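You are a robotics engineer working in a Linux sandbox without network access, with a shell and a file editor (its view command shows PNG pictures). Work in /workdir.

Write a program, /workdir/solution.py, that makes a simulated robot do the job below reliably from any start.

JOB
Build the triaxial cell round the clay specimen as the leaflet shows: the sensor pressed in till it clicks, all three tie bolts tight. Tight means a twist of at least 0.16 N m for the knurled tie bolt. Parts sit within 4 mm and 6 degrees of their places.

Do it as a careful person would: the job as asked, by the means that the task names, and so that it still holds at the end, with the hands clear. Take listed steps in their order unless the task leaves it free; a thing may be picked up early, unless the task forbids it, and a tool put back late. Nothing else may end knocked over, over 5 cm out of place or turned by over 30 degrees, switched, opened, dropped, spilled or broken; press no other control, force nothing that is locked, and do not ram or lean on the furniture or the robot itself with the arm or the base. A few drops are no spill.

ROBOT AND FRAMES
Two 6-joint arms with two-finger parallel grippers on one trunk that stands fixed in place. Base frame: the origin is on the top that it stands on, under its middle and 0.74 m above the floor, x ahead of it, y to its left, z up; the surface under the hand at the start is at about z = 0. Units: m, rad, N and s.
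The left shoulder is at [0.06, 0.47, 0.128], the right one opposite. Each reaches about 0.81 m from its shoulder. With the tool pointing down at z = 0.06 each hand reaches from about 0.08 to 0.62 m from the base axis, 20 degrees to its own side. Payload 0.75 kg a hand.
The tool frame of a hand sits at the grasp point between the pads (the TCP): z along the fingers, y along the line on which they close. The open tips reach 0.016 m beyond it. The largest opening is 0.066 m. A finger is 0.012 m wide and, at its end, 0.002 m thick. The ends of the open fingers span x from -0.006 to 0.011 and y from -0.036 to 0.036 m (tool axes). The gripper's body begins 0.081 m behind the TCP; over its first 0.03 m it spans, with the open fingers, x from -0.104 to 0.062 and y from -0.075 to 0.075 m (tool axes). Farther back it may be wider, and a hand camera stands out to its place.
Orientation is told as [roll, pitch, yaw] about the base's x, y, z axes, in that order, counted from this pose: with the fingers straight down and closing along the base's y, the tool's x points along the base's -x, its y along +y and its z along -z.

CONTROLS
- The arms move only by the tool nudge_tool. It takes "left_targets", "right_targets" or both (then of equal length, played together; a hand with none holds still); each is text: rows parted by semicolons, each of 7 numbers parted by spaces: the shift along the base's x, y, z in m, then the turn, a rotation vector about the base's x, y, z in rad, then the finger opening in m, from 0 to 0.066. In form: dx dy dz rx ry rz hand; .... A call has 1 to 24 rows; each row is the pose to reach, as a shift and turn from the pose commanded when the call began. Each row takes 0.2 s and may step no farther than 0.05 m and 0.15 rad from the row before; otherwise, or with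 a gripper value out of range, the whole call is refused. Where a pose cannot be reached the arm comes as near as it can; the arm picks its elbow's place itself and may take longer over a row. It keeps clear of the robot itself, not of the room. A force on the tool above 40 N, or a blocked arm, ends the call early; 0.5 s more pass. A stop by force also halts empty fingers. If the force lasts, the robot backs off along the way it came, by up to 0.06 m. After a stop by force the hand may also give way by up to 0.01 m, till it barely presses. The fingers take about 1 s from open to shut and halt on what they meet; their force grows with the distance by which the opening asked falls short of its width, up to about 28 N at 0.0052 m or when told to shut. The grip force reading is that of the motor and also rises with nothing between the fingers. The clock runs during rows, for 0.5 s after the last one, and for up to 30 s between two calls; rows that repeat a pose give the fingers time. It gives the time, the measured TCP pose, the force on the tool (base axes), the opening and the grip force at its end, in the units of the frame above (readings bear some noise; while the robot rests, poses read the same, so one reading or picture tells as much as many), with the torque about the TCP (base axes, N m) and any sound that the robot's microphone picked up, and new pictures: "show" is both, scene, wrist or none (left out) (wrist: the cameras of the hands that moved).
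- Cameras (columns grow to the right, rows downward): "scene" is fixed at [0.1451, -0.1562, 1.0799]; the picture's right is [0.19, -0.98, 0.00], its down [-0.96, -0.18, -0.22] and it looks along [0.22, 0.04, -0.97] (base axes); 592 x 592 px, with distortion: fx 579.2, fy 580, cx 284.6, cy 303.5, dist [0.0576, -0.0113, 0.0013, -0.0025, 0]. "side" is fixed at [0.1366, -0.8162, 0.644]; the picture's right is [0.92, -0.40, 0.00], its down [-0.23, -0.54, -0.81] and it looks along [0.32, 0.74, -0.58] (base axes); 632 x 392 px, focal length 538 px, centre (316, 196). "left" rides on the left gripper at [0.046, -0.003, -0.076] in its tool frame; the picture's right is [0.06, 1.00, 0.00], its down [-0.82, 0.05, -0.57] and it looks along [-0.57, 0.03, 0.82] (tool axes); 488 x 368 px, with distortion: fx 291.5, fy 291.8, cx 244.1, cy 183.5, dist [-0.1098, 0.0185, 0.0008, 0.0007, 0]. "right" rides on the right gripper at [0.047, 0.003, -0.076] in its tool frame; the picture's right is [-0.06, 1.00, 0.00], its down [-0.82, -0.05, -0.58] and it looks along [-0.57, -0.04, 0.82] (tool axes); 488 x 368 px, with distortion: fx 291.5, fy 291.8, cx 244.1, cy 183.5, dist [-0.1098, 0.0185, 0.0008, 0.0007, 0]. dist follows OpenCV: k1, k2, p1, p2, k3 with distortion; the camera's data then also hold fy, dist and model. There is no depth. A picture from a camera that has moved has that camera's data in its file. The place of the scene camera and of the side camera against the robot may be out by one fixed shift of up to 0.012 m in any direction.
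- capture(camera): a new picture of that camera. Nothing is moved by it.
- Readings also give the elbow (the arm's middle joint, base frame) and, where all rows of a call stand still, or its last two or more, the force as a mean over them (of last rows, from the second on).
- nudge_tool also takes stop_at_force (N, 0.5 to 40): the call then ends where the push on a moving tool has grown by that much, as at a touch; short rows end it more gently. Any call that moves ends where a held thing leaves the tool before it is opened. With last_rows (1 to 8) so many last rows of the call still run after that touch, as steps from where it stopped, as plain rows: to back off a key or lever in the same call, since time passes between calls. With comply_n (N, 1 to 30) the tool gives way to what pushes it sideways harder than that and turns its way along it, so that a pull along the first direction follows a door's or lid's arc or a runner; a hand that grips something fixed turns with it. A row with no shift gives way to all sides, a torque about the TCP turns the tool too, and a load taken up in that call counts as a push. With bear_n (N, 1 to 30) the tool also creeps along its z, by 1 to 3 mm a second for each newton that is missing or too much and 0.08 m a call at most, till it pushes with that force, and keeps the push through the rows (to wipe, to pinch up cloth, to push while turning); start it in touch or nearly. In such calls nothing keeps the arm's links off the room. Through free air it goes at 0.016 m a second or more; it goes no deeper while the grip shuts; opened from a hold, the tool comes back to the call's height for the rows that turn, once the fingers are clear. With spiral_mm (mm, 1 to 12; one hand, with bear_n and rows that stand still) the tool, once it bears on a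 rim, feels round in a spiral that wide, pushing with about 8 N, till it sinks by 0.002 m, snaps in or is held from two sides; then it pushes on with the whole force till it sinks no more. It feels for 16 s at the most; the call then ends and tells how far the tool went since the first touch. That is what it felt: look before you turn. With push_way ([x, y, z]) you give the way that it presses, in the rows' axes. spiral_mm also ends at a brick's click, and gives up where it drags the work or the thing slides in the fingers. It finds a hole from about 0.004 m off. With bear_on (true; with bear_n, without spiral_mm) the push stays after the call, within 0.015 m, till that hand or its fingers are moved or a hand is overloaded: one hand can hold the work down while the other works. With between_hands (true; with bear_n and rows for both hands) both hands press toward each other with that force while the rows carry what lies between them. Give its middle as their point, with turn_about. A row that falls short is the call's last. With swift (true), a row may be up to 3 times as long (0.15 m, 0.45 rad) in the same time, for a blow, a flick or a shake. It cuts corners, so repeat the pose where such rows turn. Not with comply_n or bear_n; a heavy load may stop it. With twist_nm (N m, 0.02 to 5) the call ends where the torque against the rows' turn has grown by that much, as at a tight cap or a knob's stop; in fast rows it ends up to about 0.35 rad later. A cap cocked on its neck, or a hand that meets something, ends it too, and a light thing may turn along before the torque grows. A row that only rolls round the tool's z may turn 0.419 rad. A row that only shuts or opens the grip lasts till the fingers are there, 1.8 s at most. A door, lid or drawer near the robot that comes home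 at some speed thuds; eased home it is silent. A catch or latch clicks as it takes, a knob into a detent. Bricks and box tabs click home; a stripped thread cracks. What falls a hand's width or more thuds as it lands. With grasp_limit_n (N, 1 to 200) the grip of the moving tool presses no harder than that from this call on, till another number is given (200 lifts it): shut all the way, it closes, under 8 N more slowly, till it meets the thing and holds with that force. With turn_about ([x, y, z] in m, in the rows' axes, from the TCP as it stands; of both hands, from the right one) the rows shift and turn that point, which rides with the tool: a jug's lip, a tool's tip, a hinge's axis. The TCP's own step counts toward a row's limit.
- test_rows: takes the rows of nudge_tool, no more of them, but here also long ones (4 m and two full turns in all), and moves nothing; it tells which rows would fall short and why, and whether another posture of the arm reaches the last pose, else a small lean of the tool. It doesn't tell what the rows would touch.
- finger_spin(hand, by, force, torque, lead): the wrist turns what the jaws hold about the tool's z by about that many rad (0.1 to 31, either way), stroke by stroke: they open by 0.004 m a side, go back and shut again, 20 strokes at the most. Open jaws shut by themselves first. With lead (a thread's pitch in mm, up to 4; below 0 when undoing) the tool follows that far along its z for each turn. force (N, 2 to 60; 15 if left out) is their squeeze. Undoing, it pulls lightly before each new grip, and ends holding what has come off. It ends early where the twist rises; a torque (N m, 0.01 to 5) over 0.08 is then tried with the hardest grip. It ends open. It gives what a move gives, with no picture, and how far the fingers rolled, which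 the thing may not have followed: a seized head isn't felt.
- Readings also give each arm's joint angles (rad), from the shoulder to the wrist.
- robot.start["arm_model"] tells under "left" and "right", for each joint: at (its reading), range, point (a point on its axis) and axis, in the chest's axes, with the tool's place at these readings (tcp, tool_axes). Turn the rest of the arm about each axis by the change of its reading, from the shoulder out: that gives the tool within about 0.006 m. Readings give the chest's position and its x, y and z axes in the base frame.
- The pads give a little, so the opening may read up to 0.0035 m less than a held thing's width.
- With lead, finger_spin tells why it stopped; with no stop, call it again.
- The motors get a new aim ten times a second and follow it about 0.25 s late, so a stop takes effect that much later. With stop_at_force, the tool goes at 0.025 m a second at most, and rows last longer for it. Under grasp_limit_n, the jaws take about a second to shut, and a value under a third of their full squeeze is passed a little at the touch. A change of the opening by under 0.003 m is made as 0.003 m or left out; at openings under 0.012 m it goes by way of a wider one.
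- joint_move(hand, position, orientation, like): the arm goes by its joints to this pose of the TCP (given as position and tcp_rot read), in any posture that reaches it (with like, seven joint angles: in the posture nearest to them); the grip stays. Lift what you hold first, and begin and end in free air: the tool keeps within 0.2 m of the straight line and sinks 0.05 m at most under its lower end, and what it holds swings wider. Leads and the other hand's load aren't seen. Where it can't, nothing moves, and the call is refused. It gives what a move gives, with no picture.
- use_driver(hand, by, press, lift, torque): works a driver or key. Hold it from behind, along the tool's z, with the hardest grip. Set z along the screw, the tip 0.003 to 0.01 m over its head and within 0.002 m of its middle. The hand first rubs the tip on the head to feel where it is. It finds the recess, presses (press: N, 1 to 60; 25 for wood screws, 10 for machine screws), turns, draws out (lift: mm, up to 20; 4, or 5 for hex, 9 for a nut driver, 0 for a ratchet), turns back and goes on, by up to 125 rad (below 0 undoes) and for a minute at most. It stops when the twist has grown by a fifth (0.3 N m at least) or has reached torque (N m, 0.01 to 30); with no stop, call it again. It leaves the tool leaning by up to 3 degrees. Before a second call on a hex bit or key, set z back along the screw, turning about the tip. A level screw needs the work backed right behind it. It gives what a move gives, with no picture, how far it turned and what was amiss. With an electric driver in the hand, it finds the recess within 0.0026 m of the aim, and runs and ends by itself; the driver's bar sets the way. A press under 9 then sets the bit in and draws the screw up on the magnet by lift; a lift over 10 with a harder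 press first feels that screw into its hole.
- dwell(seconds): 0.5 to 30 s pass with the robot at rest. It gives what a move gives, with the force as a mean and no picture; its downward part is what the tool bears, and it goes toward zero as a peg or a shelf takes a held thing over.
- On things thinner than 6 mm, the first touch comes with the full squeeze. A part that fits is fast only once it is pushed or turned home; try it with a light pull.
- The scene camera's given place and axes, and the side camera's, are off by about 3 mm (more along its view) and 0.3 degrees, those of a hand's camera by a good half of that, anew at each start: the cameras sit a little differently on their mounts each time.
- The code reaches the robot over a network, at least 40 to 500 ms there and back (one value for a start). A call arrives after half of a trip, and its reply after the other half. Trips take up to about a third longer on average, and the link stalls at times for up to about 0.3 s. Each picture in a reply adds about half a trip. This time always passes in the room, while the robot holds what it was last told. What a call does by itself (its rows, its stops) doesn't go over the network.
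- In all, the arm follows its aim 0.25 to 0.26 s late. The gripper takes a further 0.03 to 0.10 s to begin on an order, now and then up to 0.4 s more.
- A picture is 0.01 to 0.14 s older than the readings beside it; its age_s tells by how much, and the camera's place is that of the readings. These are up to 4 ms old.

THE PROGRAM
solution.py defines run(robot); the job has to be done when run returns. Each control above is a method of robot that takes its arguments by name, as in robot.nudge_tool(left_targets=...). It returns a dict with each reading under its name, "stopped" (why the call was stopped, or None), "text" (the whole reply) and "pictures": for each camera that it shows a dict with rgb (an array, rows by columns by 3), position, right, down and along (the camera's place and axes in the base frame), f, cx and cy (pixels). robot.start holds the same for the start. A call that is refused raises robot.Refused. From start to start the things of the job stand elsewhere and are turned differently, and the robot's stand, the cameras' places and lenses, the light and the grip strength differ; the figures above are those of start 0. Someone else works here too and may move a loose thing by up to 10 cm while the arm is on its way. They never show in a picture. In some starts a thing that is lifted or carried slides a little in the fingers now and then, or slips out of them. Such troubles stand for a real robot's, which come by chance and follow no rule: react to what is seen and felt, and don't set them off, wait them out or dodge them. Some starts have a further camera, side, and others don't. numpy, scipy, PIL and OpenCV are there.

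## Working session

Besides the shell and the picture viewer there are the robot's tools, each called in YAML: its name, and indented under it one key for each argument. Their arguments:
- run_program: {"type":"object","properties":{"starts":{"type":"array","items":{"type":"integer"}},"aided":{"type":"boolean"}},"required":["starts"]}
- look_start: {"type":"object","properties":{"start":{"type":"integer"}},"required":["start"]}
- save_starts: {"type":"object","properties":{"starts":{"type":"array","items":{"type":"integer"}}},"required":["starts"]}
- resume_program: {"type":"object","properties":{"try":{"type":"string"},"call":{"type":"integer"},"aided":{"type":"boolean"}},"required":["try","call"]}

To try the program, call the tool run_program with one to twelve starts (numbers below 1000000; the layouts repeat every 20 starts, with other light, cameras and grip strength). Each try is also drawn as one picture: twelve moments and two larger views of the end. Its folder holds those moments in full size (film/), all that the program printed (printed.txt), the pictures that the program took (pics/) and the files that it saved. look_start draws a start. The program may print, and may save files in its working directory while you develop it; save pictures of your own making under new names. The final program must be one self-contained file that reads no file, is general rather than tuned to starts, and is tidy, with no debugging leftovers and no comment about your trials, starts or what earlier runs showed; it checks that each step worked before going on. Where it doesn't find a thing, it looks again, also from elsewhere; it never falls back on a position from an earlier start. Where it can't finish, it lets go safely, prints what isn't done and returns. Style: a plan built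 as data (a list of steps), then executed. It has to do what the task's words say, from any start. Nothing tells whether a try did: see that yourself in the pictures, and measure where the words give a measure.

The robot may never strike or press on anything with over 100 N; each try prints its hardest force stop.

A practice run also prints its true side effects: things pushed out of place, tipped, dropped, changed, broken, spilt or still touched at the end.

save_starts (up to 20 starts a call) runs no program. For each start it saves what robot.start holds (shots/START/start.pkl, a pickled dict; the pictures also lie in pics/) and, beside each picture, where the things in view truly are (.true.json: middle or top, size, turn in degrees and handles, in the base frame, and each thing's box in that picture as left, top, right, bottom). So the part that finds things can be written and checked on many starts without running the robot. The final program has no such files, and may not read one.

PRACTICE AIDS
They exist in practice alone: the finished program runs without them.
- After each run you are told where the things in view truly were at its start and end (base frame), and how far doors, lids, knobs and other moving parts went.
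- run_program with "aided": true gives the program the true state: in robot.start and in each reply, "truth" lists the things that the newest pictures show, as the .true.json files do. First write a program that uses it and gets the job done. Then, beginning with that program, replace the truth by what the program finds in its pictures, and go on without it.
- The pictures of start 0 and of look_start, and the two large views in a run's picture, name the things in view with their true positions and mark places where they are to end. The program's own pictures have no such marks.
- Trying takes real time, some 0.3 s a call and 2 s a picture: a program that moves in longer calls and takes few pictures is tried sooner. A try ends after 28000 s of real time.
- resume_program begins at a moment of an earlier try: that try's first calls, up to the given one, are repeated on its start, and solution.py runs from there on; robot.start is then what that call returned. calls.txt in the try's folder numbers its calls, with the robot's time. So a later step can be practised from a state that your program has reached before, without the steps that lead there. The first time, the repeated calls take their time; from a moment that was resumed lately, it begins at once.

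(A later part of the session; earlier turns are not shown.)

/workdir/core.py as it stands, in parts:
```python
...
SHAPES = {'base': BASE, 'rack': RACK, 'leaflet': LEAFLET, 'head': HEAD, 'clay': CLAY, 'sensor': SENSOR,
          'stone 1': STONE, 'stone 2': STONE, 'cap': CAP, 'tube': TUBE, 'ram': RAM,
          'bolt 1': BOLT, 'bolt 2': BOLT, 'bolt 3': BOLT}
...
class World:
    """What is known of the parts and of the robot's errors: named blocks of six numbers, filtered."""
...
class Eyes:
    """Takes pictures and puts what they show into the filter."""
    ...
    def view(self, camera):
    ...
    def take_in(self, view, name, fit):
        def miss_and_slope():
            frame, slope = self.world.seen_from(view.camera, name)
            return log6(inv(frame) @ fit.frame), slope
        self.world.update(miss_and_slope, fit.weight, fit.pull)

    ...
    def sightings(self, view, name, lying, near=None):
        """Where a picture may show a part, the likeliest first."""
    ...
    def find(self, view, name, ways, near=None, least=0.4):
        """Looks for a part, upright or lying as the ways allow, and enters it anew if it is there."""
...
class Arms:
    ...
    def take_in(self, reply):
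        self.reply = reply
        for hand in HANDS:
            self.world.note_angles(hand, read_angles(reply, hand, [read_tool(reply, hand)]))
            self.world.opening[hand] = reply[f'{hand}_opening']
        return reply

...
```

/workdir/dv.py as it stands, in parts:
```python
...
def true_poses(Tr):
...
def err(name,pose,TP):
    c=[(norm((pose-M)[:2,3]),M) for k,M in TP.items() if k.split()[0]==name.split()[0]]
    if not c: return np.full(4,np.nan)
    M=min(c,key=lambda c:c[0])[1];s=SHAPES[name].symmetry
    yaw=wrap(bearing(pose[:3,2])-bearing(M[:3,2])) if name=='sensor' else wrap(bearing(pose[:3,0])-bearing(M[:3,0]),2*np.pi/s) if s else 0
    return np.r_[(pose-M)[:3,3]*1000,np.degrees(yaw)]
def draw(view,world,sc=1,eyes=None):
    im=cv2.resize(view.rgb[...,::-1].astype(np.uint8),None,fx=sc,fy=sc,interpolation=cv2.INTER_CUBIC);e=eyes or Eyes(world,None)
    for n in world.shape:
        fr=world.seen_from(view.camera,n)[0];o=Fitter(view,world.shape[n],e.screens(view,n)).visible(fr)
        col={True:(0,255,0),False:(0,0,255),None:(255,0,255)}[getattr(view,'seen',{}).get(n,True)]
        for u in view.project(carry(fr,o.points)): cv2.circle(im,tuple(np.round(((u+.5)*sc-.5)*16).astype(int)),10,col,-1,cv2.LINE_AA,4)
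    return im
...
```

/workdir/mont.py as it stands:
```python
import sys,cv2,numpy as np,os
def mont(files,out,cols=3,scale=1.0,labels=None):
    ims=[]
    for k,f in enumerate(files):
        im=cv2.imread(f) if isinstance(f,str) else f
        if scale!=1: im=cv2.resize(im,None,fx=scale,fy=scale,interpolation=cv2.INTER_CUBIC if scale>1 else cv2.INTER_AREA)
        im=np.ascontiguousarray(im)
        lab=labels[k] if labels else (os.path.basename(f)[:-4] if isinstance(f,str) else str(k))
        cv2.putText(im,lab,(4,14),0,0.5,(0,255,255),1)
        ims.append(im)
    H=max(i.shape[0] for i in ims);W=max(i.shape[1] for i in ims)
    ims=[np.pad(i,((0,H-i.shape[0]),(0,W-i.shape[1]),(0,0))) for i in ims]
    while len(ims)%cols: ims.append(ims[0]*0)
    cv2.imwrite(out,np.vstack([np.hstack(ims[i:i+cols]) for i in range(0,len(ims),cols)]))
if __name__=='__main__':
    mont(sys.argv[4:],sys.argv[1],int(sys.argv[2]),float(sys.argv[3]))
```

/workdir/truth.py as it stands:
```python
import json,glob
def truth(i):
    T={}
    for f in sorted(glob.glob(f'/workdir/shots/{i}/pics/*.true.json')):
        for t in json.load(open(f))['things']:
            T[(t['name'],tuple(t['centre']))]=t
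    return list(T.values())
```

run_program:
  starts: [0,7]
  aided: true

```text
start 0: the program ran to its end; ended at 84 s after 39 calls; force stops 0; side effects: none; picture: runs/010_start0/film.png
truly, at the start (base frame, m): triaxial cell base middle [0.457, -0.101, 0.021], turned 176.0 degrees; porous stone middle [0.239, -0.092, 0.004], turned 119.0 degrees; clay specimen middle [0.32, 0.24, 0.035], turned -28.0 degrees; porous stone middle [0.295, -0.016, 0.004], turned 157.0 degrees; loading cap middle [0.247, 0.26, 0.008], turned 69.0 degrees; clear tube middle [0.404, 0.082, 0.066], turned -60.0 degrees; head plate middle [0.485, 0.267, 0.018], turned -127.0 degrees; loading ram middle [0.209, -0.146, 0.038], turned -76.0 degrees; pressure sensor middle [0.192, -0.293, 0.012], turned 92.0 degrees; knurled tie bolt middle [0.494, -0.294, 0.095], turned -96.0 degrees; knurled tie bolt middle [0.486, -0.374, 0.095], turned -96.0 degrees; knurled tie bolt middle [0.477, -0.453, 0.095], turned -96.0 degrees; bolt rack middle [0.444, -0.37, 0.024], turned -96.0 degrees
truly, at the end (base frame, m): triaxial cell base middle [0.457, -0.101, 0.021], turned 176.0 degrees; porous stone middle [0.239, -0.092, 0.004], turned 119.0 degrees; clay specimen middle [0.32, 0.24, 0.035], turned -28.0 degrees; porous stone middle [0.295, -0.016, 0.004], turned 157.0 degrees; loading cap middle [0.247, 0.26, 0.008], turned 69.0 degrees; clear tube middle [0.404, 0.082, 0.066], turned -60.0 degrees; head plate middle [0.485, 0.267, 0.018], turned -127.0 degrees; loading ram middle [0.209, -0.146, 0.038], turned -76.0 degrees; pressure sensor middle [0.192, -0.293, 0.012], turned 92.0 degrees; knurled tie bolt middle [0.494, -0.294, 0.095], turned -96.0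 degrees; knurled tie bolt middle [0.486, -0.374, 0.095], turned -96.0 degrees; knurled tie bolt middle [0.477, -0.453, 0.095], turned -96.0 degrees; bolt rack middle [0.444, -0.37, 0.024], turned -96.0 degrees

start 7: the program ran to its end; ended at 87 s after 40 calls; force stops 0; side effects: none; picture: runs/010_start7/film.png
truly, at the start (base frame, m): triaxial cell base middle [0.322, -0.016, 0.021], turned -110.0 degrees; porous stone middle [0.036, 0.111, 0.004], turned 17.0 degrees; clay specimen middle [0.113, 0.25, 0.035], turned -114.0 degrees; porous stone middle [0.106, 0.047, 0.004], turned -5.0 degrees; loading cap middle [0.178, 0.403, 0.008], turned 105.0 degrees; clear tube middle [0.452, 0.176, 0.066], turned -71.0 degrees; head plate middle [0.281, 0.202, 0.018], turned 78.0 degrees; loading ram middle [0.241, -0.251, 0.038], turned 115.0 degrees; pressure sensor middle [0.5, -0.036, 0.012], turned -154.0 degrees; knurled tie bolt middle [0.483, -0.21, 0.095], turned -89.0 degrees; knurled tie bolt middle [0.484, -0.29, 0.095], turned -89.0 degrees; knurled tie bolt middle [0.485, -0.37, 0.095], turned -89.0 degrees; bolt rack middle [0.443, -0.291, 0.024], turned -89.0 degrees; leaflet middle [0.659, 0.006, 0.133], turned -94.0 degrees
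truly, at the end (base frame, m): triaxial cell base middle [0.322, -0.016, 0.021], turned -110.0 degrees; porous stone middle [0.036, 0.111, 0.004], turned 17.0 degrees; clay specimen middle [0.113, 0.25, 0.035], turned -114.0 degrees; porous stone middle [0.106, 0.047, 0.004], turned -5.0 degrees; loading cap middle [0.178, 0.403, 0.008], turned 105.0 degrees; clear tube middle [0.452, 0.176, 0.066], turned -71.0 degrees; head plate middle [0.281, 0.202, 0.018], turned 78.0 degrees; loading ram middle [0.241, -0.251, 0.038], turned 115.0 degrees; pressure sensor middle [0.5, -0.036, 0.012], turned -154.0 degrees; knurled tie bolt middle [0.483, -0.21, 0.095], turned -89.0 degrees; knurled tie bolt middle [0.484, -0.29, 0.095], turned -89.0 degrees; knurled tie bolt middle [0.485, -0.37, 0.095], turned -89.0 degrees
```

run_program:
  starts: [1,3,8,9,12,13,14,15,17,18]
  aided: true

```text
start 1: the program ran to its end; ended at 88 s after 40 calls; force stops 0; side effects: none; picture: runs/011_start1/film.png
truly, at the start (base frame, m): triaxial cell base middle [0.36, -0.037, 0.021], turned -84.0 degrees; porous stone middle [0.554, 0.004, 0.004], turned 177.0 degrees; clay specimen middle [0.1, 0.067, 0.035], turned 108.0 degrees; porous stone middle [0.491, 0.138, 0.004], turned -120.0 degrees; loading cap middle [0.162, 0.081, 0.008], turned 22.0 degrees; clear tube middle [0.12, 0.163, 0.066], turned -161.0 degrees; head plate middle [0.352, 0.355, 0.018], turned 100.0 degrees; loading ram middle [0.521, -0.058, 0.038], turned 174.0 degrees; pressure sensor middle [0.581, -0.353, 0.012], turned 134.0 degrees; knurled tie bolt middle [0.461, -0.29, 0.095], turned -117.0 degrees; knurled tie bolt middle [0.424, -0.361, 0.095], turned -117.0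 degrees; knurled tie bolt middle [0.387, -0.432, 0.095], turned -117.0 degrees; bolt rack middle [0.387, -0.342, 0.024], turned -117.0 degrees
truly, at the end (base frame, m): triaxial cell base middle [0.36, -0.037, 0.021], turned -84.0 degrees; porous stone middle [0.554, 0.004, 0.004], turned 177.0 degrees; clay specimen middle [0.1, 0.067, 0.035], turned 108.0 degrees; porous stone middle [0.491, 0.138, 0.004], turned -120.0 degrees; loading cap middle [0.162, 0.081, 0.008], turned 22.0 degrees; clear tube middle [0.12, 0.163, 0.066], turned -161.0 degrees; head plate middle [0.352, 0.355, 0.018], turned 100.0 degrees; loading ram middle [0.521, -0.058, 0.038], turned 174.0 degrees; pressure sensor middle [0.581, -0.353, 0.012], turned 134.0 degrees; knurled tie bolt middle [0.461, -0.29, 0.095], turned -117.0 degrees; knurled tie bolt middle [0.424, -0.361, 0.095], turned -117.0 degrees; knurled tie bolt middle [0.387, -0.432, 0.095], turned -117.0 degrees; bolt rack middle [0.387, -0.342, 0.024], turned -117.0 degrees

start 3: the program ran to its end; ended at 89 s after 39 calls; force stops 0; side effects: none; picture: runs/011_start3/film.png
truly, at the start (base frame, m): triaxial cell base middle [0.361, -0.094, 0.021], turned -96.0 degrees; porous stone middle [0.125, 0.011, 0.004], turned 102.0 degrees; clay specimen middle [0.469, 0.079, 0.035], turned -65.0 degrees; porous stone middle [0.178, 0.347, 0.004], turned 44.0 degrees; loading cap middle [0.359, 0.069, 0.008], turned -138.0 degrees; clear tube middle [0.53, 0.184, 0.066], turned -60.0 degrees; head plate middle [0.297, 0.236, 0.018], turned -96.0 degrees; loading ram middle [0.276, -0.418, 0.038], turned -173.0 degrees; pressure sensor middle [0.51, -0.481, 0.012], turned 110.0 degrees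; knurled tie bolt middle [0.455, -0.257, 0.095], turned -91.0 degrees; knurled tie bolt middle [0.453, -0.337, 0.095], turned -91.0 degrees; knurled tie bolt middle [0.452, -0.417, 0.095], turned -91.0 degrees; bolt rack middle [0.412, -0.336, 0.024], turned -91.0 degrees; leaflet middle [0.61, -0.223, 0.133], turned -93.0 degrees
truly, at the end (base frame, m): triaxial cell base middle [0.361, -0.094, 0.021], turned -96.0 degrees; porous stone middle [0.125, 0.011, 0.004], turned 102.0 degrees; clay specimen middle [0.469, 0.079, 0.035], turned -65.0 degrees; porous stone middle [0.178, 0.347, 0.004], turned 44.0 degrees; loading cap middle [0.359, 0.069, 0.008], turned -138.0 degrees; clear tube middle [0.53, 0.184, 0.066], turned -60.0 degrees; head plate middle [0.297, 0.236, 0.018], turned -96.0 degrees; loading ram middle [0.276, -0.418, 0.038], turned -173.0 degrees; pressure sensor middle [0.51, -0.481, 0.012], turned 110.0 degrees; knurled tie bolt middle [0.455, -0.257, 0.095], turned -91.0 degrees; knurled tie bolt middle [0.453, -0.337, 0.095], turned -91.0 degrees; knurled tie bolt middle [0.452, -0.417, 0.095], turned -91.0 degrees; bolt rack middle [0.412, -0.336, 0.024], turned -91.0 degrees

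start 8: the program ran to its end; ended at 91 s after 39 calls; force stops 0; side effects: none; picture: runs/011_start8/film.png
truly, at the start (base frame, m): triaxial cell base middle [0.26, -0.032, 0.021], turned -171.0 degrees; porous stone middle [0.058, 0.178, 0.004], turned -28.0 degrees; clay specimen middle [0.044, 0.097, 0.035], turned 101.0 degrees; porous stone middle [0.14, 0.148, 0.004], turned 159.0 degrees; loading cap middle [0.354, 0.174, 0.008], turned -76.0 degrees; clear tube middle [0.279, 0.154, 0.066], turned -13.0 degrees; head plate middle [0.465, 0.324, 0.018], turned 8.0 degrees; loading ram middle [0.277, -0.43, 0.038], turned -170.0 degrees; pressure sensor middle [0.446, -0.07, 0.012], turned 33.0 degrees; knurled tie bolt middle [0.376, -0.195, 0.095], turned -91.0 degrees; knurled tie bolt middle [0.375, -0.275, 0.095], turned -91.0 degrees; knurled tie bolt middle [0.374, -0.355, 0.095], turned -91.0 degrees; bolt rack middle [0.334, -0.275, 0.024], turned -91.0 degrees; leaflet middle [0.617, -0.06, 0.133], turned -89.0 degrees
truly, at the end (base frame, m): triaxial cell base middle [0.26, -0.032, 0.021], turned -171.0 degrees; porous stone middle [0.058, 0.178, 0.004], turned -28.0 degrees; clay specimen middle [0.044, 0.097, 0.035], turned 101.0 degrees; porous stone middle [0.14, 0.148, 0.004], turned 159.0 degrees; loading cap middle [0.354, 0.174, 0.008], turned -76.0 degrees; clear tube middle [0.279, 0.154, 0.066], turned -13.0 degrees; head plate middle [0.465, 0.324, 0.018], turned 8.0 degrees; loading ram middle [0.277, -0.43, 0.038], turned -170.0 degrees; pressure sensor middle [0.446, -0.07, 0.012], turned 33.0 degrees; knurled tie bolt middle [0.376, -0.195, 0.095], turned -91.0 degrees; knurled tie bolt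 middle [0.375, -0.275, 0.095], turned -91.0 degrees; knurled tie bolt middle [0.374, -0.355, 0.095], turned -91.0 degrees; bolt rack middle [0.334, -0.275, 0.024], turned -91.0 degrees

start 9: the program ran to its end; ended at 83 s after 39 calls; force stops 0; side effects: none; picture: runs/011_start9/film.png
truly, at the start (base frame, m): triaxial cell base middle [0.364, -0.094, 0.021], turned -91.0 degrees; porous stone middle [0.311, 0.065, 0.004], turned 17.0 degrees; clay specimen middle [0.116, 0.197, 0.035], turned -50.0 degrees; porous stone middle [0.118, 0.054, 0.004], turned -173.0 degrees; loading cap middle [0.126, -0.022, 0.008], turned -54.0 degrees; clear tube middle [0.347, 0.214, 0.066], turned 32.0 degrees; head plate middle [0.233, 0.336, 0.018], turned -178.0 degrees; loading ram middle [0.519, -0.29, 0.038], turned 34.0 degrees; pressure sensor middle [0.236, -0.344, 0.012], turned 110.0 degrees; knurled tie bolt middle [0.441, -0.26, 0.095], turned -90.0 degrees; knurled tie bolt middle [0.441, -0.34, 0.095], turned -90.0 degrees; knurled tie bolt middle [0.441, -0.42, 0.095], turned -90.0 degrees; bolt rack middle [0.4, -0.34, 0.024], turned -90.0 degrees; leaflet middle [0.623, -0.012, 0.133], turned -91.0 degrees
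truly, at the end (base frame, m): triaxial cell base middle [0.364, -0.094, 0.021], turned -91.0 degrees; porous stone middle [0.311, 0.065, 0.004], turned 17.0 degrees; clay specimen middle [0.116, 0.197, 0.035], turned -50.0 degrees; porous stone middle [0.118, 0.054, 0.004], turned -173.0 degrees; loading cap middle [0.126, -0.022, 0.008], turned -54.0 degrees; clear tube middle [0.347, 0.214, 0.066], turned 32.0 degrees; head plate middle [0.233, 0.336, 0.018], turned -178.0 degrees; loading ram middle [0.519, -0.29, 0.038], turned 34.0 degrees; pressure sensor middle [0.236, -0.344, 0.012], turned 110.0 degrees; knurled tie bolt middle [0.441, -0.26, 0.095], turned -90.0 degrees; knurled tie bolt middle [0.441, -0.34, 0.095], turned -90.0 degrees; knurled tie bolt middle [0.441, -0.42, 0.095], turned -90.0 degrees; bolt rack middle [0.4, -0.34, 0.024], turned -90.0 degrees

start 12: the program ran to its end; ended at 88 s after 41 calls; force stops 0; side effects: none; picture: runs/011_start12/film.png
truly, at the start (base frame, m): triaxial cell base middle [0.312, -0.081, 0.021], turned -88.0 degrees; porous stone middle [0.233, 0.087, 0.004], turned 79.0 degrees; clay specimen middle [0.497, -0.101, 0.035], turned 126.0 degrees; porous stone middle [0.219, 0.254, 0.004], turned -115.0 degrees; loading cap middle [0.128, -0.013, 0.008], turned 69.0 degrees; clear tube middle [0.416, 0.109, 0.066], turned -69.0 degrees; head plate middle [0.49, 0.245, 0.018], turned 120.0 degrees; loading ram middle [0.337, -0.459, 0.046], turned -45.0 degrees; pressure sensor middle [0.506, -0.219, 0.012], turned 59.0 degrees; knurled tie bolt middle [0.431, -0.289, 0.095], turned -97.0 degrees; knurled tie bolt middle [0.422, -0.369, 0.095], turned -97.0 degrees; knurled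 tie bolt middle [0.412, -0.449, 0.095], turned -97.0 degrees; bolt rack middle [0.381, -0.364, 0.024], turned -97.0 degrees
truly, at the end (base frame, m): triaxial cell base middle [0.312, -0.081, 0.021], turned -88.0 degrees; porous stone middle [0.233, 0.087, 0.004], turned 79.0 degrees; clay specimen middle [0.497, -0.101, 0.035], turned 126.0 degrees; porous stone middle [0.219, 0.254, 0.004], turned -115.0 degrees; loading cap middle [0.128, -0.013, 0.008], turned 69.0 degrees; clear tube middle [0.416, 0.109, 0.066], turned -69.0 degrees; head plate middle [0.49, 0.245, 0.018], turned 120.0 degrees; loading ram middle [0.337, -0.459, 0.046], turned -45.0 degrees; pressure sensor middle [0.506, -0.219, 0.012], turned 59.0 degrees; knurled tie bolt middle [0.431, -0.289, 0.095], turned -97.0 degrees; knurled tie bolt middle [0.422, -0.369, 0.095], turned -97.0 degrees; knurled tie bolt middle [0.412, -0.449, 0.095], turned -97.0 degrees; bolt rack middle [0.381, -0.364, 0.024], turned -97.0 degrees

start 13: the program ran to its end; ended at 86 s after 40 calls; force stops 0; side effects: none; picture: runs/011_start13/film.png
truly, at the start (base frame, m): triaxial cell base middle [0.28, -0.037, 0.021], turned -94.0 degrees; porous stone middle [0.094, -0.16, 0.004], turned 70.0 degrees; clay specimen middle [0.112, -0.079, 0.035], turned 136.0 degrees; porous stone middle [0.103, 0.023, 0.004], turned 172.0 degrees; loading cap middle [0.174, 0.249, 0.008], turned 132.0 degrees; clear tube middle [0.454, 0.006, 0.066], turned 166.0 degrees; head plate middle [0.023, 0.215, 0.018], turned 119.0 degrees; loading ram middle [0.421, -0.18, 0.038], turned -108.0 degrees; pressure sensor middle [0.162, -0.307, 0.012], turned -24.0 degrees; knurled tie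 bolt middle [0.374, -0.289, 0.095], turned -91.0 degrees; knurled tie bolt middle [0.372, -0.369, 0.095], turned -91.0 degrees; knurled tie bolt middle [0.37, -0.449, 0.095], turned -91.0 degrees; bolt rack middle [0.331, -0.368, 0.024], turned -91.0 degrees; leaflet middle [0.625, -0.056, 0.133], turned -87.0 degrees
truly, at the end (base frame, m): triaxial cell base middle [0.28, -0.037, 0.021], turned -94.0 degrees; porous stone middle [0.094, -0.16, 0.004], turned 70.0 degrees; clay specimen middle [0.112, -0.079, 0.035], turned 136.0 degrees; porous stone middle [0.103, 0.023, 0.004], turned 172.0 degrees; loading cap middle [0.174, 0.249, 0.008], turned 132.0 degrees; clear tube middle [0.454, 0.006, 0.066], turned 166.0 degrees; head plate middle [0.023, 0.215, 0.018], turned 119.0 degrees; loading ram middle [0.421, -0.18, 0.038], turned -108.0 degrees; pressure sensor middle [0.162, -0.307, 0.012], turned -24.0 degrees; knurled tie bolt middle [0.374, -0.289, 0.095], turned -91.0 degrees; knurled tie bolt middle [0.372, -0.369, 0.095], turned -91.0 degrees; knurled tie bolt middle [0.37, -0.449, 0.095], turned -91.0 degrees; bolt rack middle [0.331, -0.368, 0.024], turned -91.0 degrees

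start 14: the program ran to its end; ended at 102 s after 41 calls; force stops 0; side effects: none; picture: runs/011_start14/film.png
truly, at the start (base frame, m): triaxial cell base middle [0.219, -0.005, 0.021], turned 84.0 degrees; porous stone middle [0.46, -0.075, 0.004], turned -58.0 degrees; clay specimen middle [0.478, 0.123, 0.035], turned 118.0 degrees; porous stone middle [0.382, -0.056, 0.004], turned -150.0 degrees; loading cap middle [0.22, 0.288, 0.008], turned -7.0 degrees; clear tube middle [0.36, 0.229, 0.066], turned -95.0 degrees; head plate middle [0.473, 0.254, 0.018], turned -7.0 degrees; loading ram middle [0.275, -0.4, 0.038], turned 179.0 degrees; pressure sensor middle [0.214, -0.278, 0.012], turned 19.0 degrees; knurled tie bolt middle [0.377, -0.176, 0.095], turned -86.0 degrees; knurled tie bolt middle [0.383, -0.256, 0.095], turned -86.0 degrees; knurled tie bolt middle [0.388, -0.336, 0.095], turned -86.0 degrees; bolt rack middle [0.341, -0.259, 0.024], turned -86.0 degrees; leaflet middle [0.615, -0.05, 0.133], turned -90.0 degrees
truly, at the end (base frame, m): triaxial cell base middle [0.219, -0.005, 0.021], turned 84.0 degrees; porous stone middle [0.46, -0.075, 0.004], turned -58.0 degrees; clay specimen middle [0.478, 0.123, 0.035], turned 118.0 degrees; porous stone middle [0.382, -0.056, 0.004], turned -150.0 degrees; loading cap middle [0.22, 0.288, 0.008], turned -7.0 degrees; clear tube middle [0.36, 0.229, 0.066], turned -95.0 degrees; head plate middle [0.473, 0.254, 0.018], turned -7.0 degrees; loading ram middle [0.275, -0.4, 0.038], turned 179.0 degrees; pressure sensor middle [0.214, -0.278, 0.012], turned 19.0 degrees; knurled tie bolt middle [0.377, -0.176, 0.095], turned -86.0 degrees; knurled tie bolt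 middle [0.383, -0.256, 0.095], turned -86.0 degrees; knurled tie bolt middle [0.388, -0.336, 0.095], turned -86.0 degrees

start 15: the program ran to its end; ended at 84 s after 39 calls; force stops 0; side effects: none; picture: runs/011_start15/film.png
truly, at the start (base frame, m): triaxial cell base middle [0.201, -0.012, 0.021], turned -82.0 degrees; porous stone middle [0.356, -0.074, 0.004], turned -177.0 degrees; clay specimen middle [0.391, 0.255, 0.035], turned -67.0 degrees; porous stone middle [0.335, 0.4, 0.004], turned -77.0 degrees; loading cap middle [0.427, 0.318, 0.008], turned 151.0 degrees; clear tube middle [0.474, -0.128, 0.066], turned 138.0 degrees; head plate middle [0.495, 0.111, 0.018], turned 165.0 degrees; loading ram middle [0.549, -0.123, 0.038], turned 3.0 degrees; pressure sensor middle [0.351, -0.26, 0.012], turned -124.0 degrees; knurled tie bolt middle [0.506, -0.246, 0.095], turned -90.0 degrees; knurled tie bolt middle [0.505, -0.326, 0.095], turned -90.0 degrees; knurled tie bolt middle [0.505, -0.406, 0.095], turned -90.0 degrees
truly, at the end (base frame, m): triaxial cell base middle [0.201, -0.012, 0.021], turned -82.0 degrees; porous stone middle [0.356, -0.074, 0.004], turned -177.0 degrees; clay specimen middle [0.391, 0.255, 0.035], turned -67.0 degrees; porous stone middle [0.335, 0.4, 0.004], turned -77.0 degrees; loading cap middle [0.427, 0.318, 0.008], turned 151.0 degrees; clear tube middle [0.474, -0.128, 0.066], turned 138.0 degrees; head plate middle [0.495, 0.111, 0.018], turned 165.0 degrees; loading ram middle [0.549, -0.123, 0.038], turned 3.0 degrees; pressure sensor middle [0.351, -0.26, 0.012], turned -124.0 degrees; knurled tie bolt middle [0.506, -0.246, 0.095], turned -90.0 degrees; knurled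 tie bolt middle [0.505, -0.326, 0.095], turned -90.0 degrees; knurled tie bolt middle [0.505, -0.406, 0.095], turned -90.0 degrees

start 17: the program ran to its end; ended at 83 s after 40 calls; force stops 0; side effects: none; picture: runs/011_start17/film.png
truly, at the start (base frame, m): triaxial cell base middle [0.38, -0.078, 0.021], turned 180.0 degrees; porous stone middle [0.121, 0.17, 0.004], turned 112.0 degrees; clay specimen middle [0.201, -0.027, 0.035], turned 110.0 degrees; porous stone middle [0.234, 0.101, 0.004], turned -94.0 degrees; loading cap middle [0.104, 0.036, 0.008], turned 14.0 degrees; clear tube middle [0.465, 0.196, 0.066], turned 69.0 degrees; head plate middle [0.339, 0.238, 0.018], turned 16.0 degrees; loading ram middle [0.245, -0.272, 0.038], turned 107.0 degrees; pressure sensor middle [0.359, -0.419, 0.02], turned -19.0 degrees; knurled tie bolt middle [0.481, -0.289, 0.095], turned -119.0 degrees; knurled tie bolt middle [0.442, -0.359, 0.095], turned -119.0 degrees; knurled tie bolt middle [0.403, -0.429, 0.095], turned -119.0 degrees; bolt rack middle [0.406, -0.339, 0.024], turned -119.0 degrees; leaflet middle [0.672, -0.078, 0.133], turned -90.0 degrees
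truly, at the end (base frame, m): triaxial cell base middle [0.38, -0.078, 0.021], turned 180.0 degrees; porous stone middle [0.121, 0.17, 0.004], turned 112.0 degrees; clay specimen middle [0.201, -0.027, 0.035], turned 110.0 degrees; porous stone middle [0.234, 0.101, 0.004], turned -94.0 degrees; loading cap middle [0.104, 0.036, 0.008], turned 14.0 degrees; clear tube middle [0.465, 0.196, 0.066], turned 69.0 degrees; head plate middle [0.339, 0.238, 0.018], turned 16.0 degrees; loading ram middle [0.245, -0.272, 0.038], turned 107.0 degrees; pressure sensor middle [0.359, -0.419, 0.02], turned -19.0 degrees; knurled tie bolt middle [0.481, -0.289, 0.095], turned -119.0 degrees; knurled tie bolt middle [0.442, -0.359, 0.095], turned -119.0 degrees; knurled tie bolt middle [0.403, -0.429, 0.095], turned -119.0 degrees; bolt rack middle [0.406, -0.339, 0.024], turned -119.0 degrees

start 18: the program ran to its end; ended at 97 s after 40 calls; force stops 0; side effects: none; picture: runs/011_start18/film.png
truly, at the start (base frame, m): triaxial cell base middle [0.203, -0.048, 0.021], turned 176.0 degrees; porous stone middle [0.449, -0.1, 0.004], turned 11.0 degrees; clay specimen middle [0.389, -0.117, 0.035], turned 97.0 degrees; porous stone middle [0.223, 0.188, 0.004], turned 107.0 degrees; loading cap middle [0.431, 0.35, 0.008], turned -102.0 degrees; clear tube middle [0.301, 0.165, 0.066], turned 19.0 degrees; head plate middle [0.092, 0.287, 0.018], turned -157.0 degrees; loading ram middle [0.249, -0.316, 0.038], turned -90.0 degrees; pressure sensor middle [0.459, -0.499, 0.012], turned 102.0 degrees; knurled tie bolt middle [0.485, -0.262, 0.095], turned -104.0 degrees; knurled tie bolt middle [0.466, -0.34, 0.095], turned -104.0 degrees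; knurled tie bolt middle [0.447, -0.418, 0.095], turned -104.0 degrees; bolt rack middle [0.426, -0.33, 0.024], turned -104.0 degrees; leaflet middle [0.66, -0.128, 0.133], turned -95.0 degrees
truly, at the end (base frame, m): triaxial cell base middle [0.203, -0.048, 0.021], turned 176.0 degrees; porous stone middle [0.449, -0.1, 0.004], turned 11.0 degrees; clay specimen middle [0.389, -0.117, 0.035], turned 97.0 degrees; porous stone middle [0.223, 0.188, 0.004], turned 107.0 degrees; loading cap middle [0.431, 0.35, 0.008], turned -102.0 degrees; clear tube middle [0.301, 0.165, 0.066], turned 19.0 degrees; head plate middle [0.092, 0.287, 0.018], turned -157.0 degrees; loading ram middle [0.249, -0.316, 0.038], turned -90.0 degrees; pressure sensor middle [0.459, -0.499, 0.012], turned 102.0 degrees; knurled tie bolt middle [0.485, -0.262, 0.095], turned -104.0 degrees; knurled tie bolt middle [0.466, -0.34, 0.095], turned -104.0 degrees; knurled tie bolt middle [0.447, -0.418, 0.095], turned -104.0 degrees; bolt rack middle [0.426, -0.33, 0.024], turned -104.0 degrees
```

```bash
cd /workdir && cat runs/01[01]*/printed.txt; ls -l --time-style=full-iso runs/011*/log.pkl | awk '{print $7,$9}'; python3 mont.py v/a.png 4 0.75 $(ls runs/010_start7/pics/*.png | tail -15)
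```

```text
13:54:16.856077461 runs/011_start1/log.pkl
13:53:49.288076454 runs/011_start12/log.pkl
13:53:44.714455991 runs/011_start13/log.pkl
13:54:36.380078175 runs/011_start14/log.pkl
13:54:22.334675638 runs/011_start15/log.pkl
13:54:58.825719573 runs/011_start17/log.pkl
13:55:07.012079294 runs/011_start18/log.pkl
13:53:42.688076212 runs/011_start3/log.pkl
13:53:51.297238128 runs/011_start8/log.pkl
13:54:30.189925180 runs/011_start9/log.pkl
```

View /workdir/v/a.png

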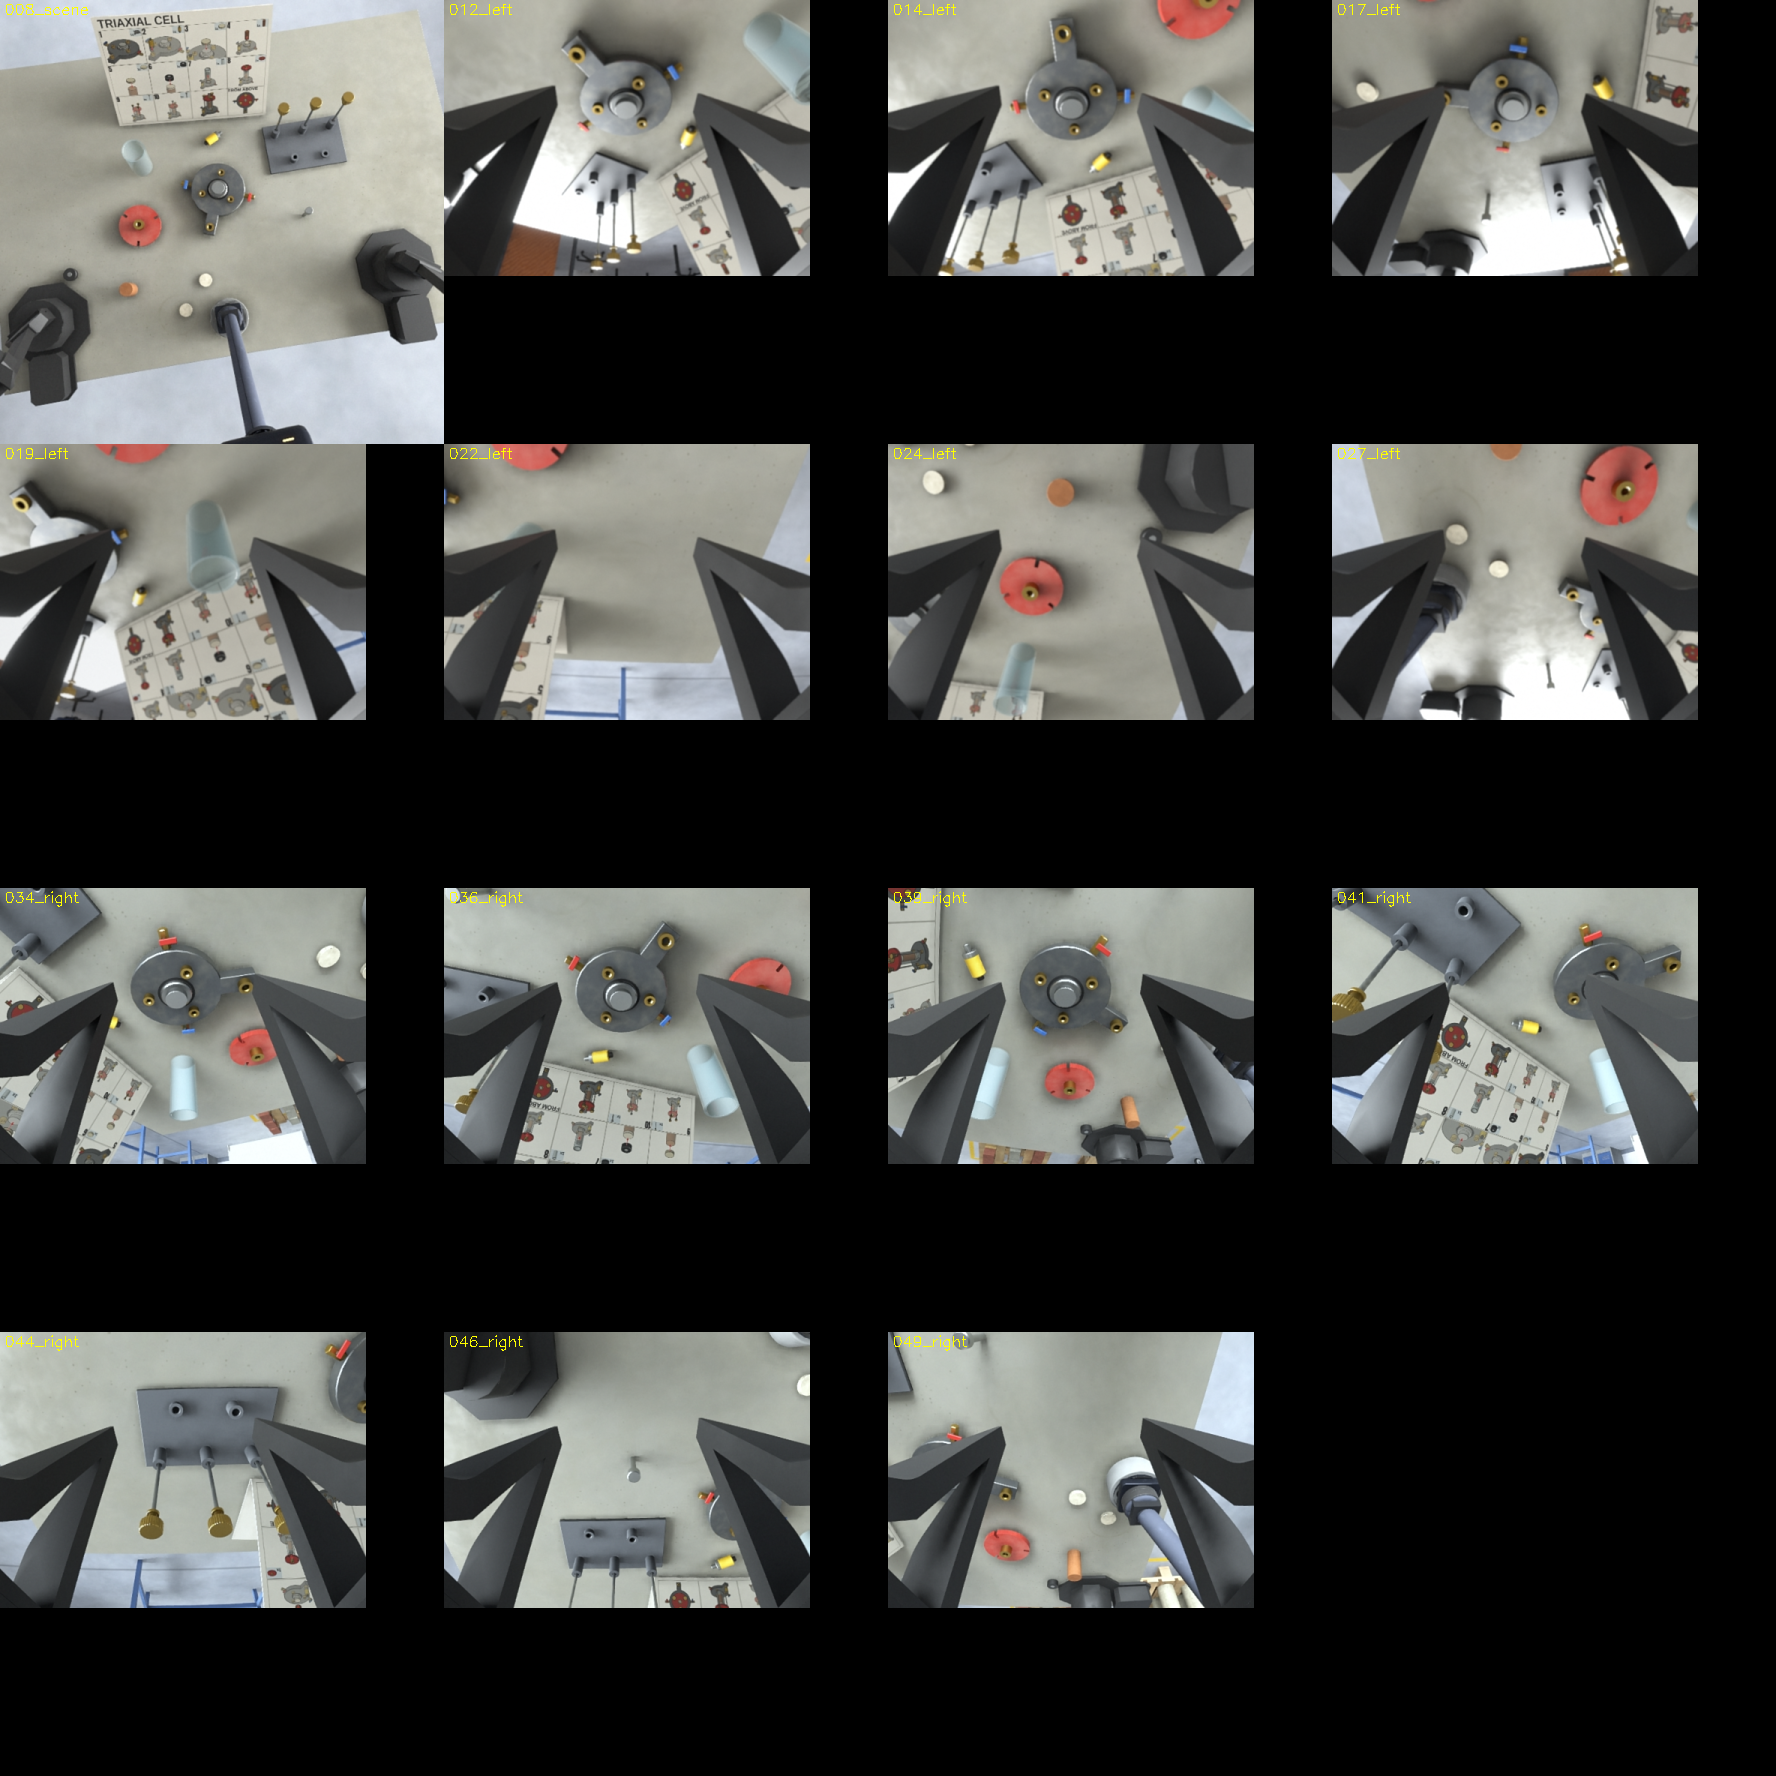

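```bash
cd /workdir && cat >> dv.py <<'E'
def load(run):
    L=pickle.load(open(f'runs/{run}/log.pkl','rb'));files=sorted(glob.glob(f'runs/{run}/pics/*.png'));files=[f for f in files if '/000_' not in f];k=0
    for n,name,kw,r in L:
        if name=='capture': r['pictures'][kw['camera']]['file']=files[k];assert kw['camera'] in files[k];k+=1
    return L
class Replay(Arms):
    """steps through a log up to each next capture"""
    def __init__(s,run):
        s.L=load(run);s.start=s.reply=s.L[0][3];s.world=World(s.start);s.robot=s;s.k=0
    def next(s):
        while s.k+1<len(s.L):
            s.k+=1;n,name,kw,r=s.L[s.k]
            if name=='capture': return kw['camera']
            if 'left_position' in r: s.take_in(r)
    def capture(s,camera):
        r=s.L[s.k][3];p=r['pictures'][camera];return {'pictures':{camera:dict(p,rgb=cv2.imread(p['file'])[...,::-1])}}
SW=[r.split('/')[1] for r in sorted(glob.glob('runs/01[01]_*'))]
E
wc -l runs/010_start7/calls.txt; head -12 runs/010_start7/calls.txt | tr '\n' ';'; cat > t.py <<'E'
from dv import *
ims=[]
for run in SW:
    a=Replay(run);w=a.world;e=Eyes(w,a);a.next();v=e.view('scene');TP=true_poses(truth(int(run.split('t')[-1])));o=[];t=time.time()
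    for n in ['leaflet']+[n for n in SHAPES if n!='leaflet' and 'bolt' not in n]:
        S=e.sightings(v,n,n=='sensor')
        if not S: o.append(n[:4]+' -');continue
        d=norm(err(n,S[0].pose,TP)[:2]);o.append('%s %d%s'%(n[:4],S[0].merit*100,'' if d<25 else '!' if d==d else '?'))
        if d<25 or n=='leaflet': e.find(v,n,[n=='sensor'],least=.1)
    print(run,'%.1fs'%(time.time()-t),' | '.join(o),v.table.round(2)*100);ims.append(draw(v,w))
mont(ims,'v/a.png',4,.8,SW)
E
python3 t.py; python3 - <<'E'
from dv import *
D=[]
for run in SW:
    for n,name,kw,r in pickle.load(open(f'runs/{run}/log.pkl','rb')):
        if name=='goal': D.append((kw['got']-kw['angles'])*1000)
D=np.array(D);print(D.mean(0),D.std(0),np.abs(D).max(0))
E
```

```text
40 runs/010_start7/calls.txt
1 0.8 s joint_move;2 1.7 s joint_move;3 7.1 s nudge_tool;4 12.6 s nudge_tool;5 13.6 s nudge_tool;6 13.8 s capture;7 19.3 s nudge_tool;8 20.5 s nudge_tool;9 20.6 s capture;10 23.4 s nudge_tool;11 23.5 s capture;12 27.6 s nudge_tool;010_start0 16.6s leaf 83? | base 68 | rack 71 | head 74 | clay 85 | sens 70 | ston 96 | ston 95 | cap 88 | tube 61 | ram 53 [  0.  -4. 500.]
010_start7 15.0s leaf 81 | base 62 | rack 67 | head 68 | clay 81 | sens 59 | ston 94 | ston 79 | cap 78 | tube 45 | ram 53 [  1.  -7. 513.]
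011_start1 15.5s leaf 79? | base 65 | rack 75 | head 80 | clay 92 | sens 71 | ston 80 | ston 76 | cap 95 | tube 8! | ram 51! [ -0.  -8. 501.]
011_start12 15.5s leaf 85? | base 63 | rack 68 | head 65 | clay 85 | sens 58 | ston 94 | ston 94 | cap 89 | tube 48 | ram 27! [ -1.  -4. 507.]
011_start13 13.9s leaf 68 | base 63 | rack 55 | head 66 | clay 84 | sens 84 | ston 96 | ston 94 | cap 93 | tube 60 | ram 65 [  3. -11. 512.]
011_start14 9.4s leaf 76 | base 72! | rack 73 | head 79 | clay 95 | sens 67 | ston 96 | ston 94 | cap 82 | tube 4! | ram 44! [ -4.  -1. 507.]
011_start15 14.0s leaf 76? | base 60 | rack 59? | head 64 | clay 77 | sens 75 | ston 84 | ston 77 | cap 88 | tube 49 | ram 62 [  0.  -7. 507.]
011_start17 14.7s leaf 83 | base 59 | rack 70 | head 70 | clay 80 | sens 30 | ston 96 | ston 93 | cap 95 | tube 46 | ram 39! [  2.  -8. 498.]
011_start18 14.9s leaf 79 | base 66 | rack 79 | head 78 | clay 85 | sens 61 | ston 87 | ston 64 | cap 84 | tube 40 | ram 43! [  5. -10. 509.]
011_start3 13.6s leaf 72! | base 67 | rack 70 | head 65 | clay 91 | sens 80 | ston 69 | ston 65 | cap 79 | tube 49 | ram 40! [  1.  -5. 528.]
011_start8 12.5s leaf 70 | base 64 | rack 55 | head 63 | clay 86 | sens 61 | ston 84 | ston 75 | cap 91 | tube 43 | ram 63 [  6. -10. 510.]
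011_start9 13.7s leaf 84 | base 60 | rack 73 | head 62 | clay 85 | sens 72 | ston 90 | ston 72 | cap 85 | tube 53 | ram 65 [  1.  -5. 521.]
[-0.1  0.2  0.1  0.   0.1 -0.3] [2.2 3.7 5.6 2.2 3.8 2.9] [10.  12.  38.5  5.7 19.   8.6]
```

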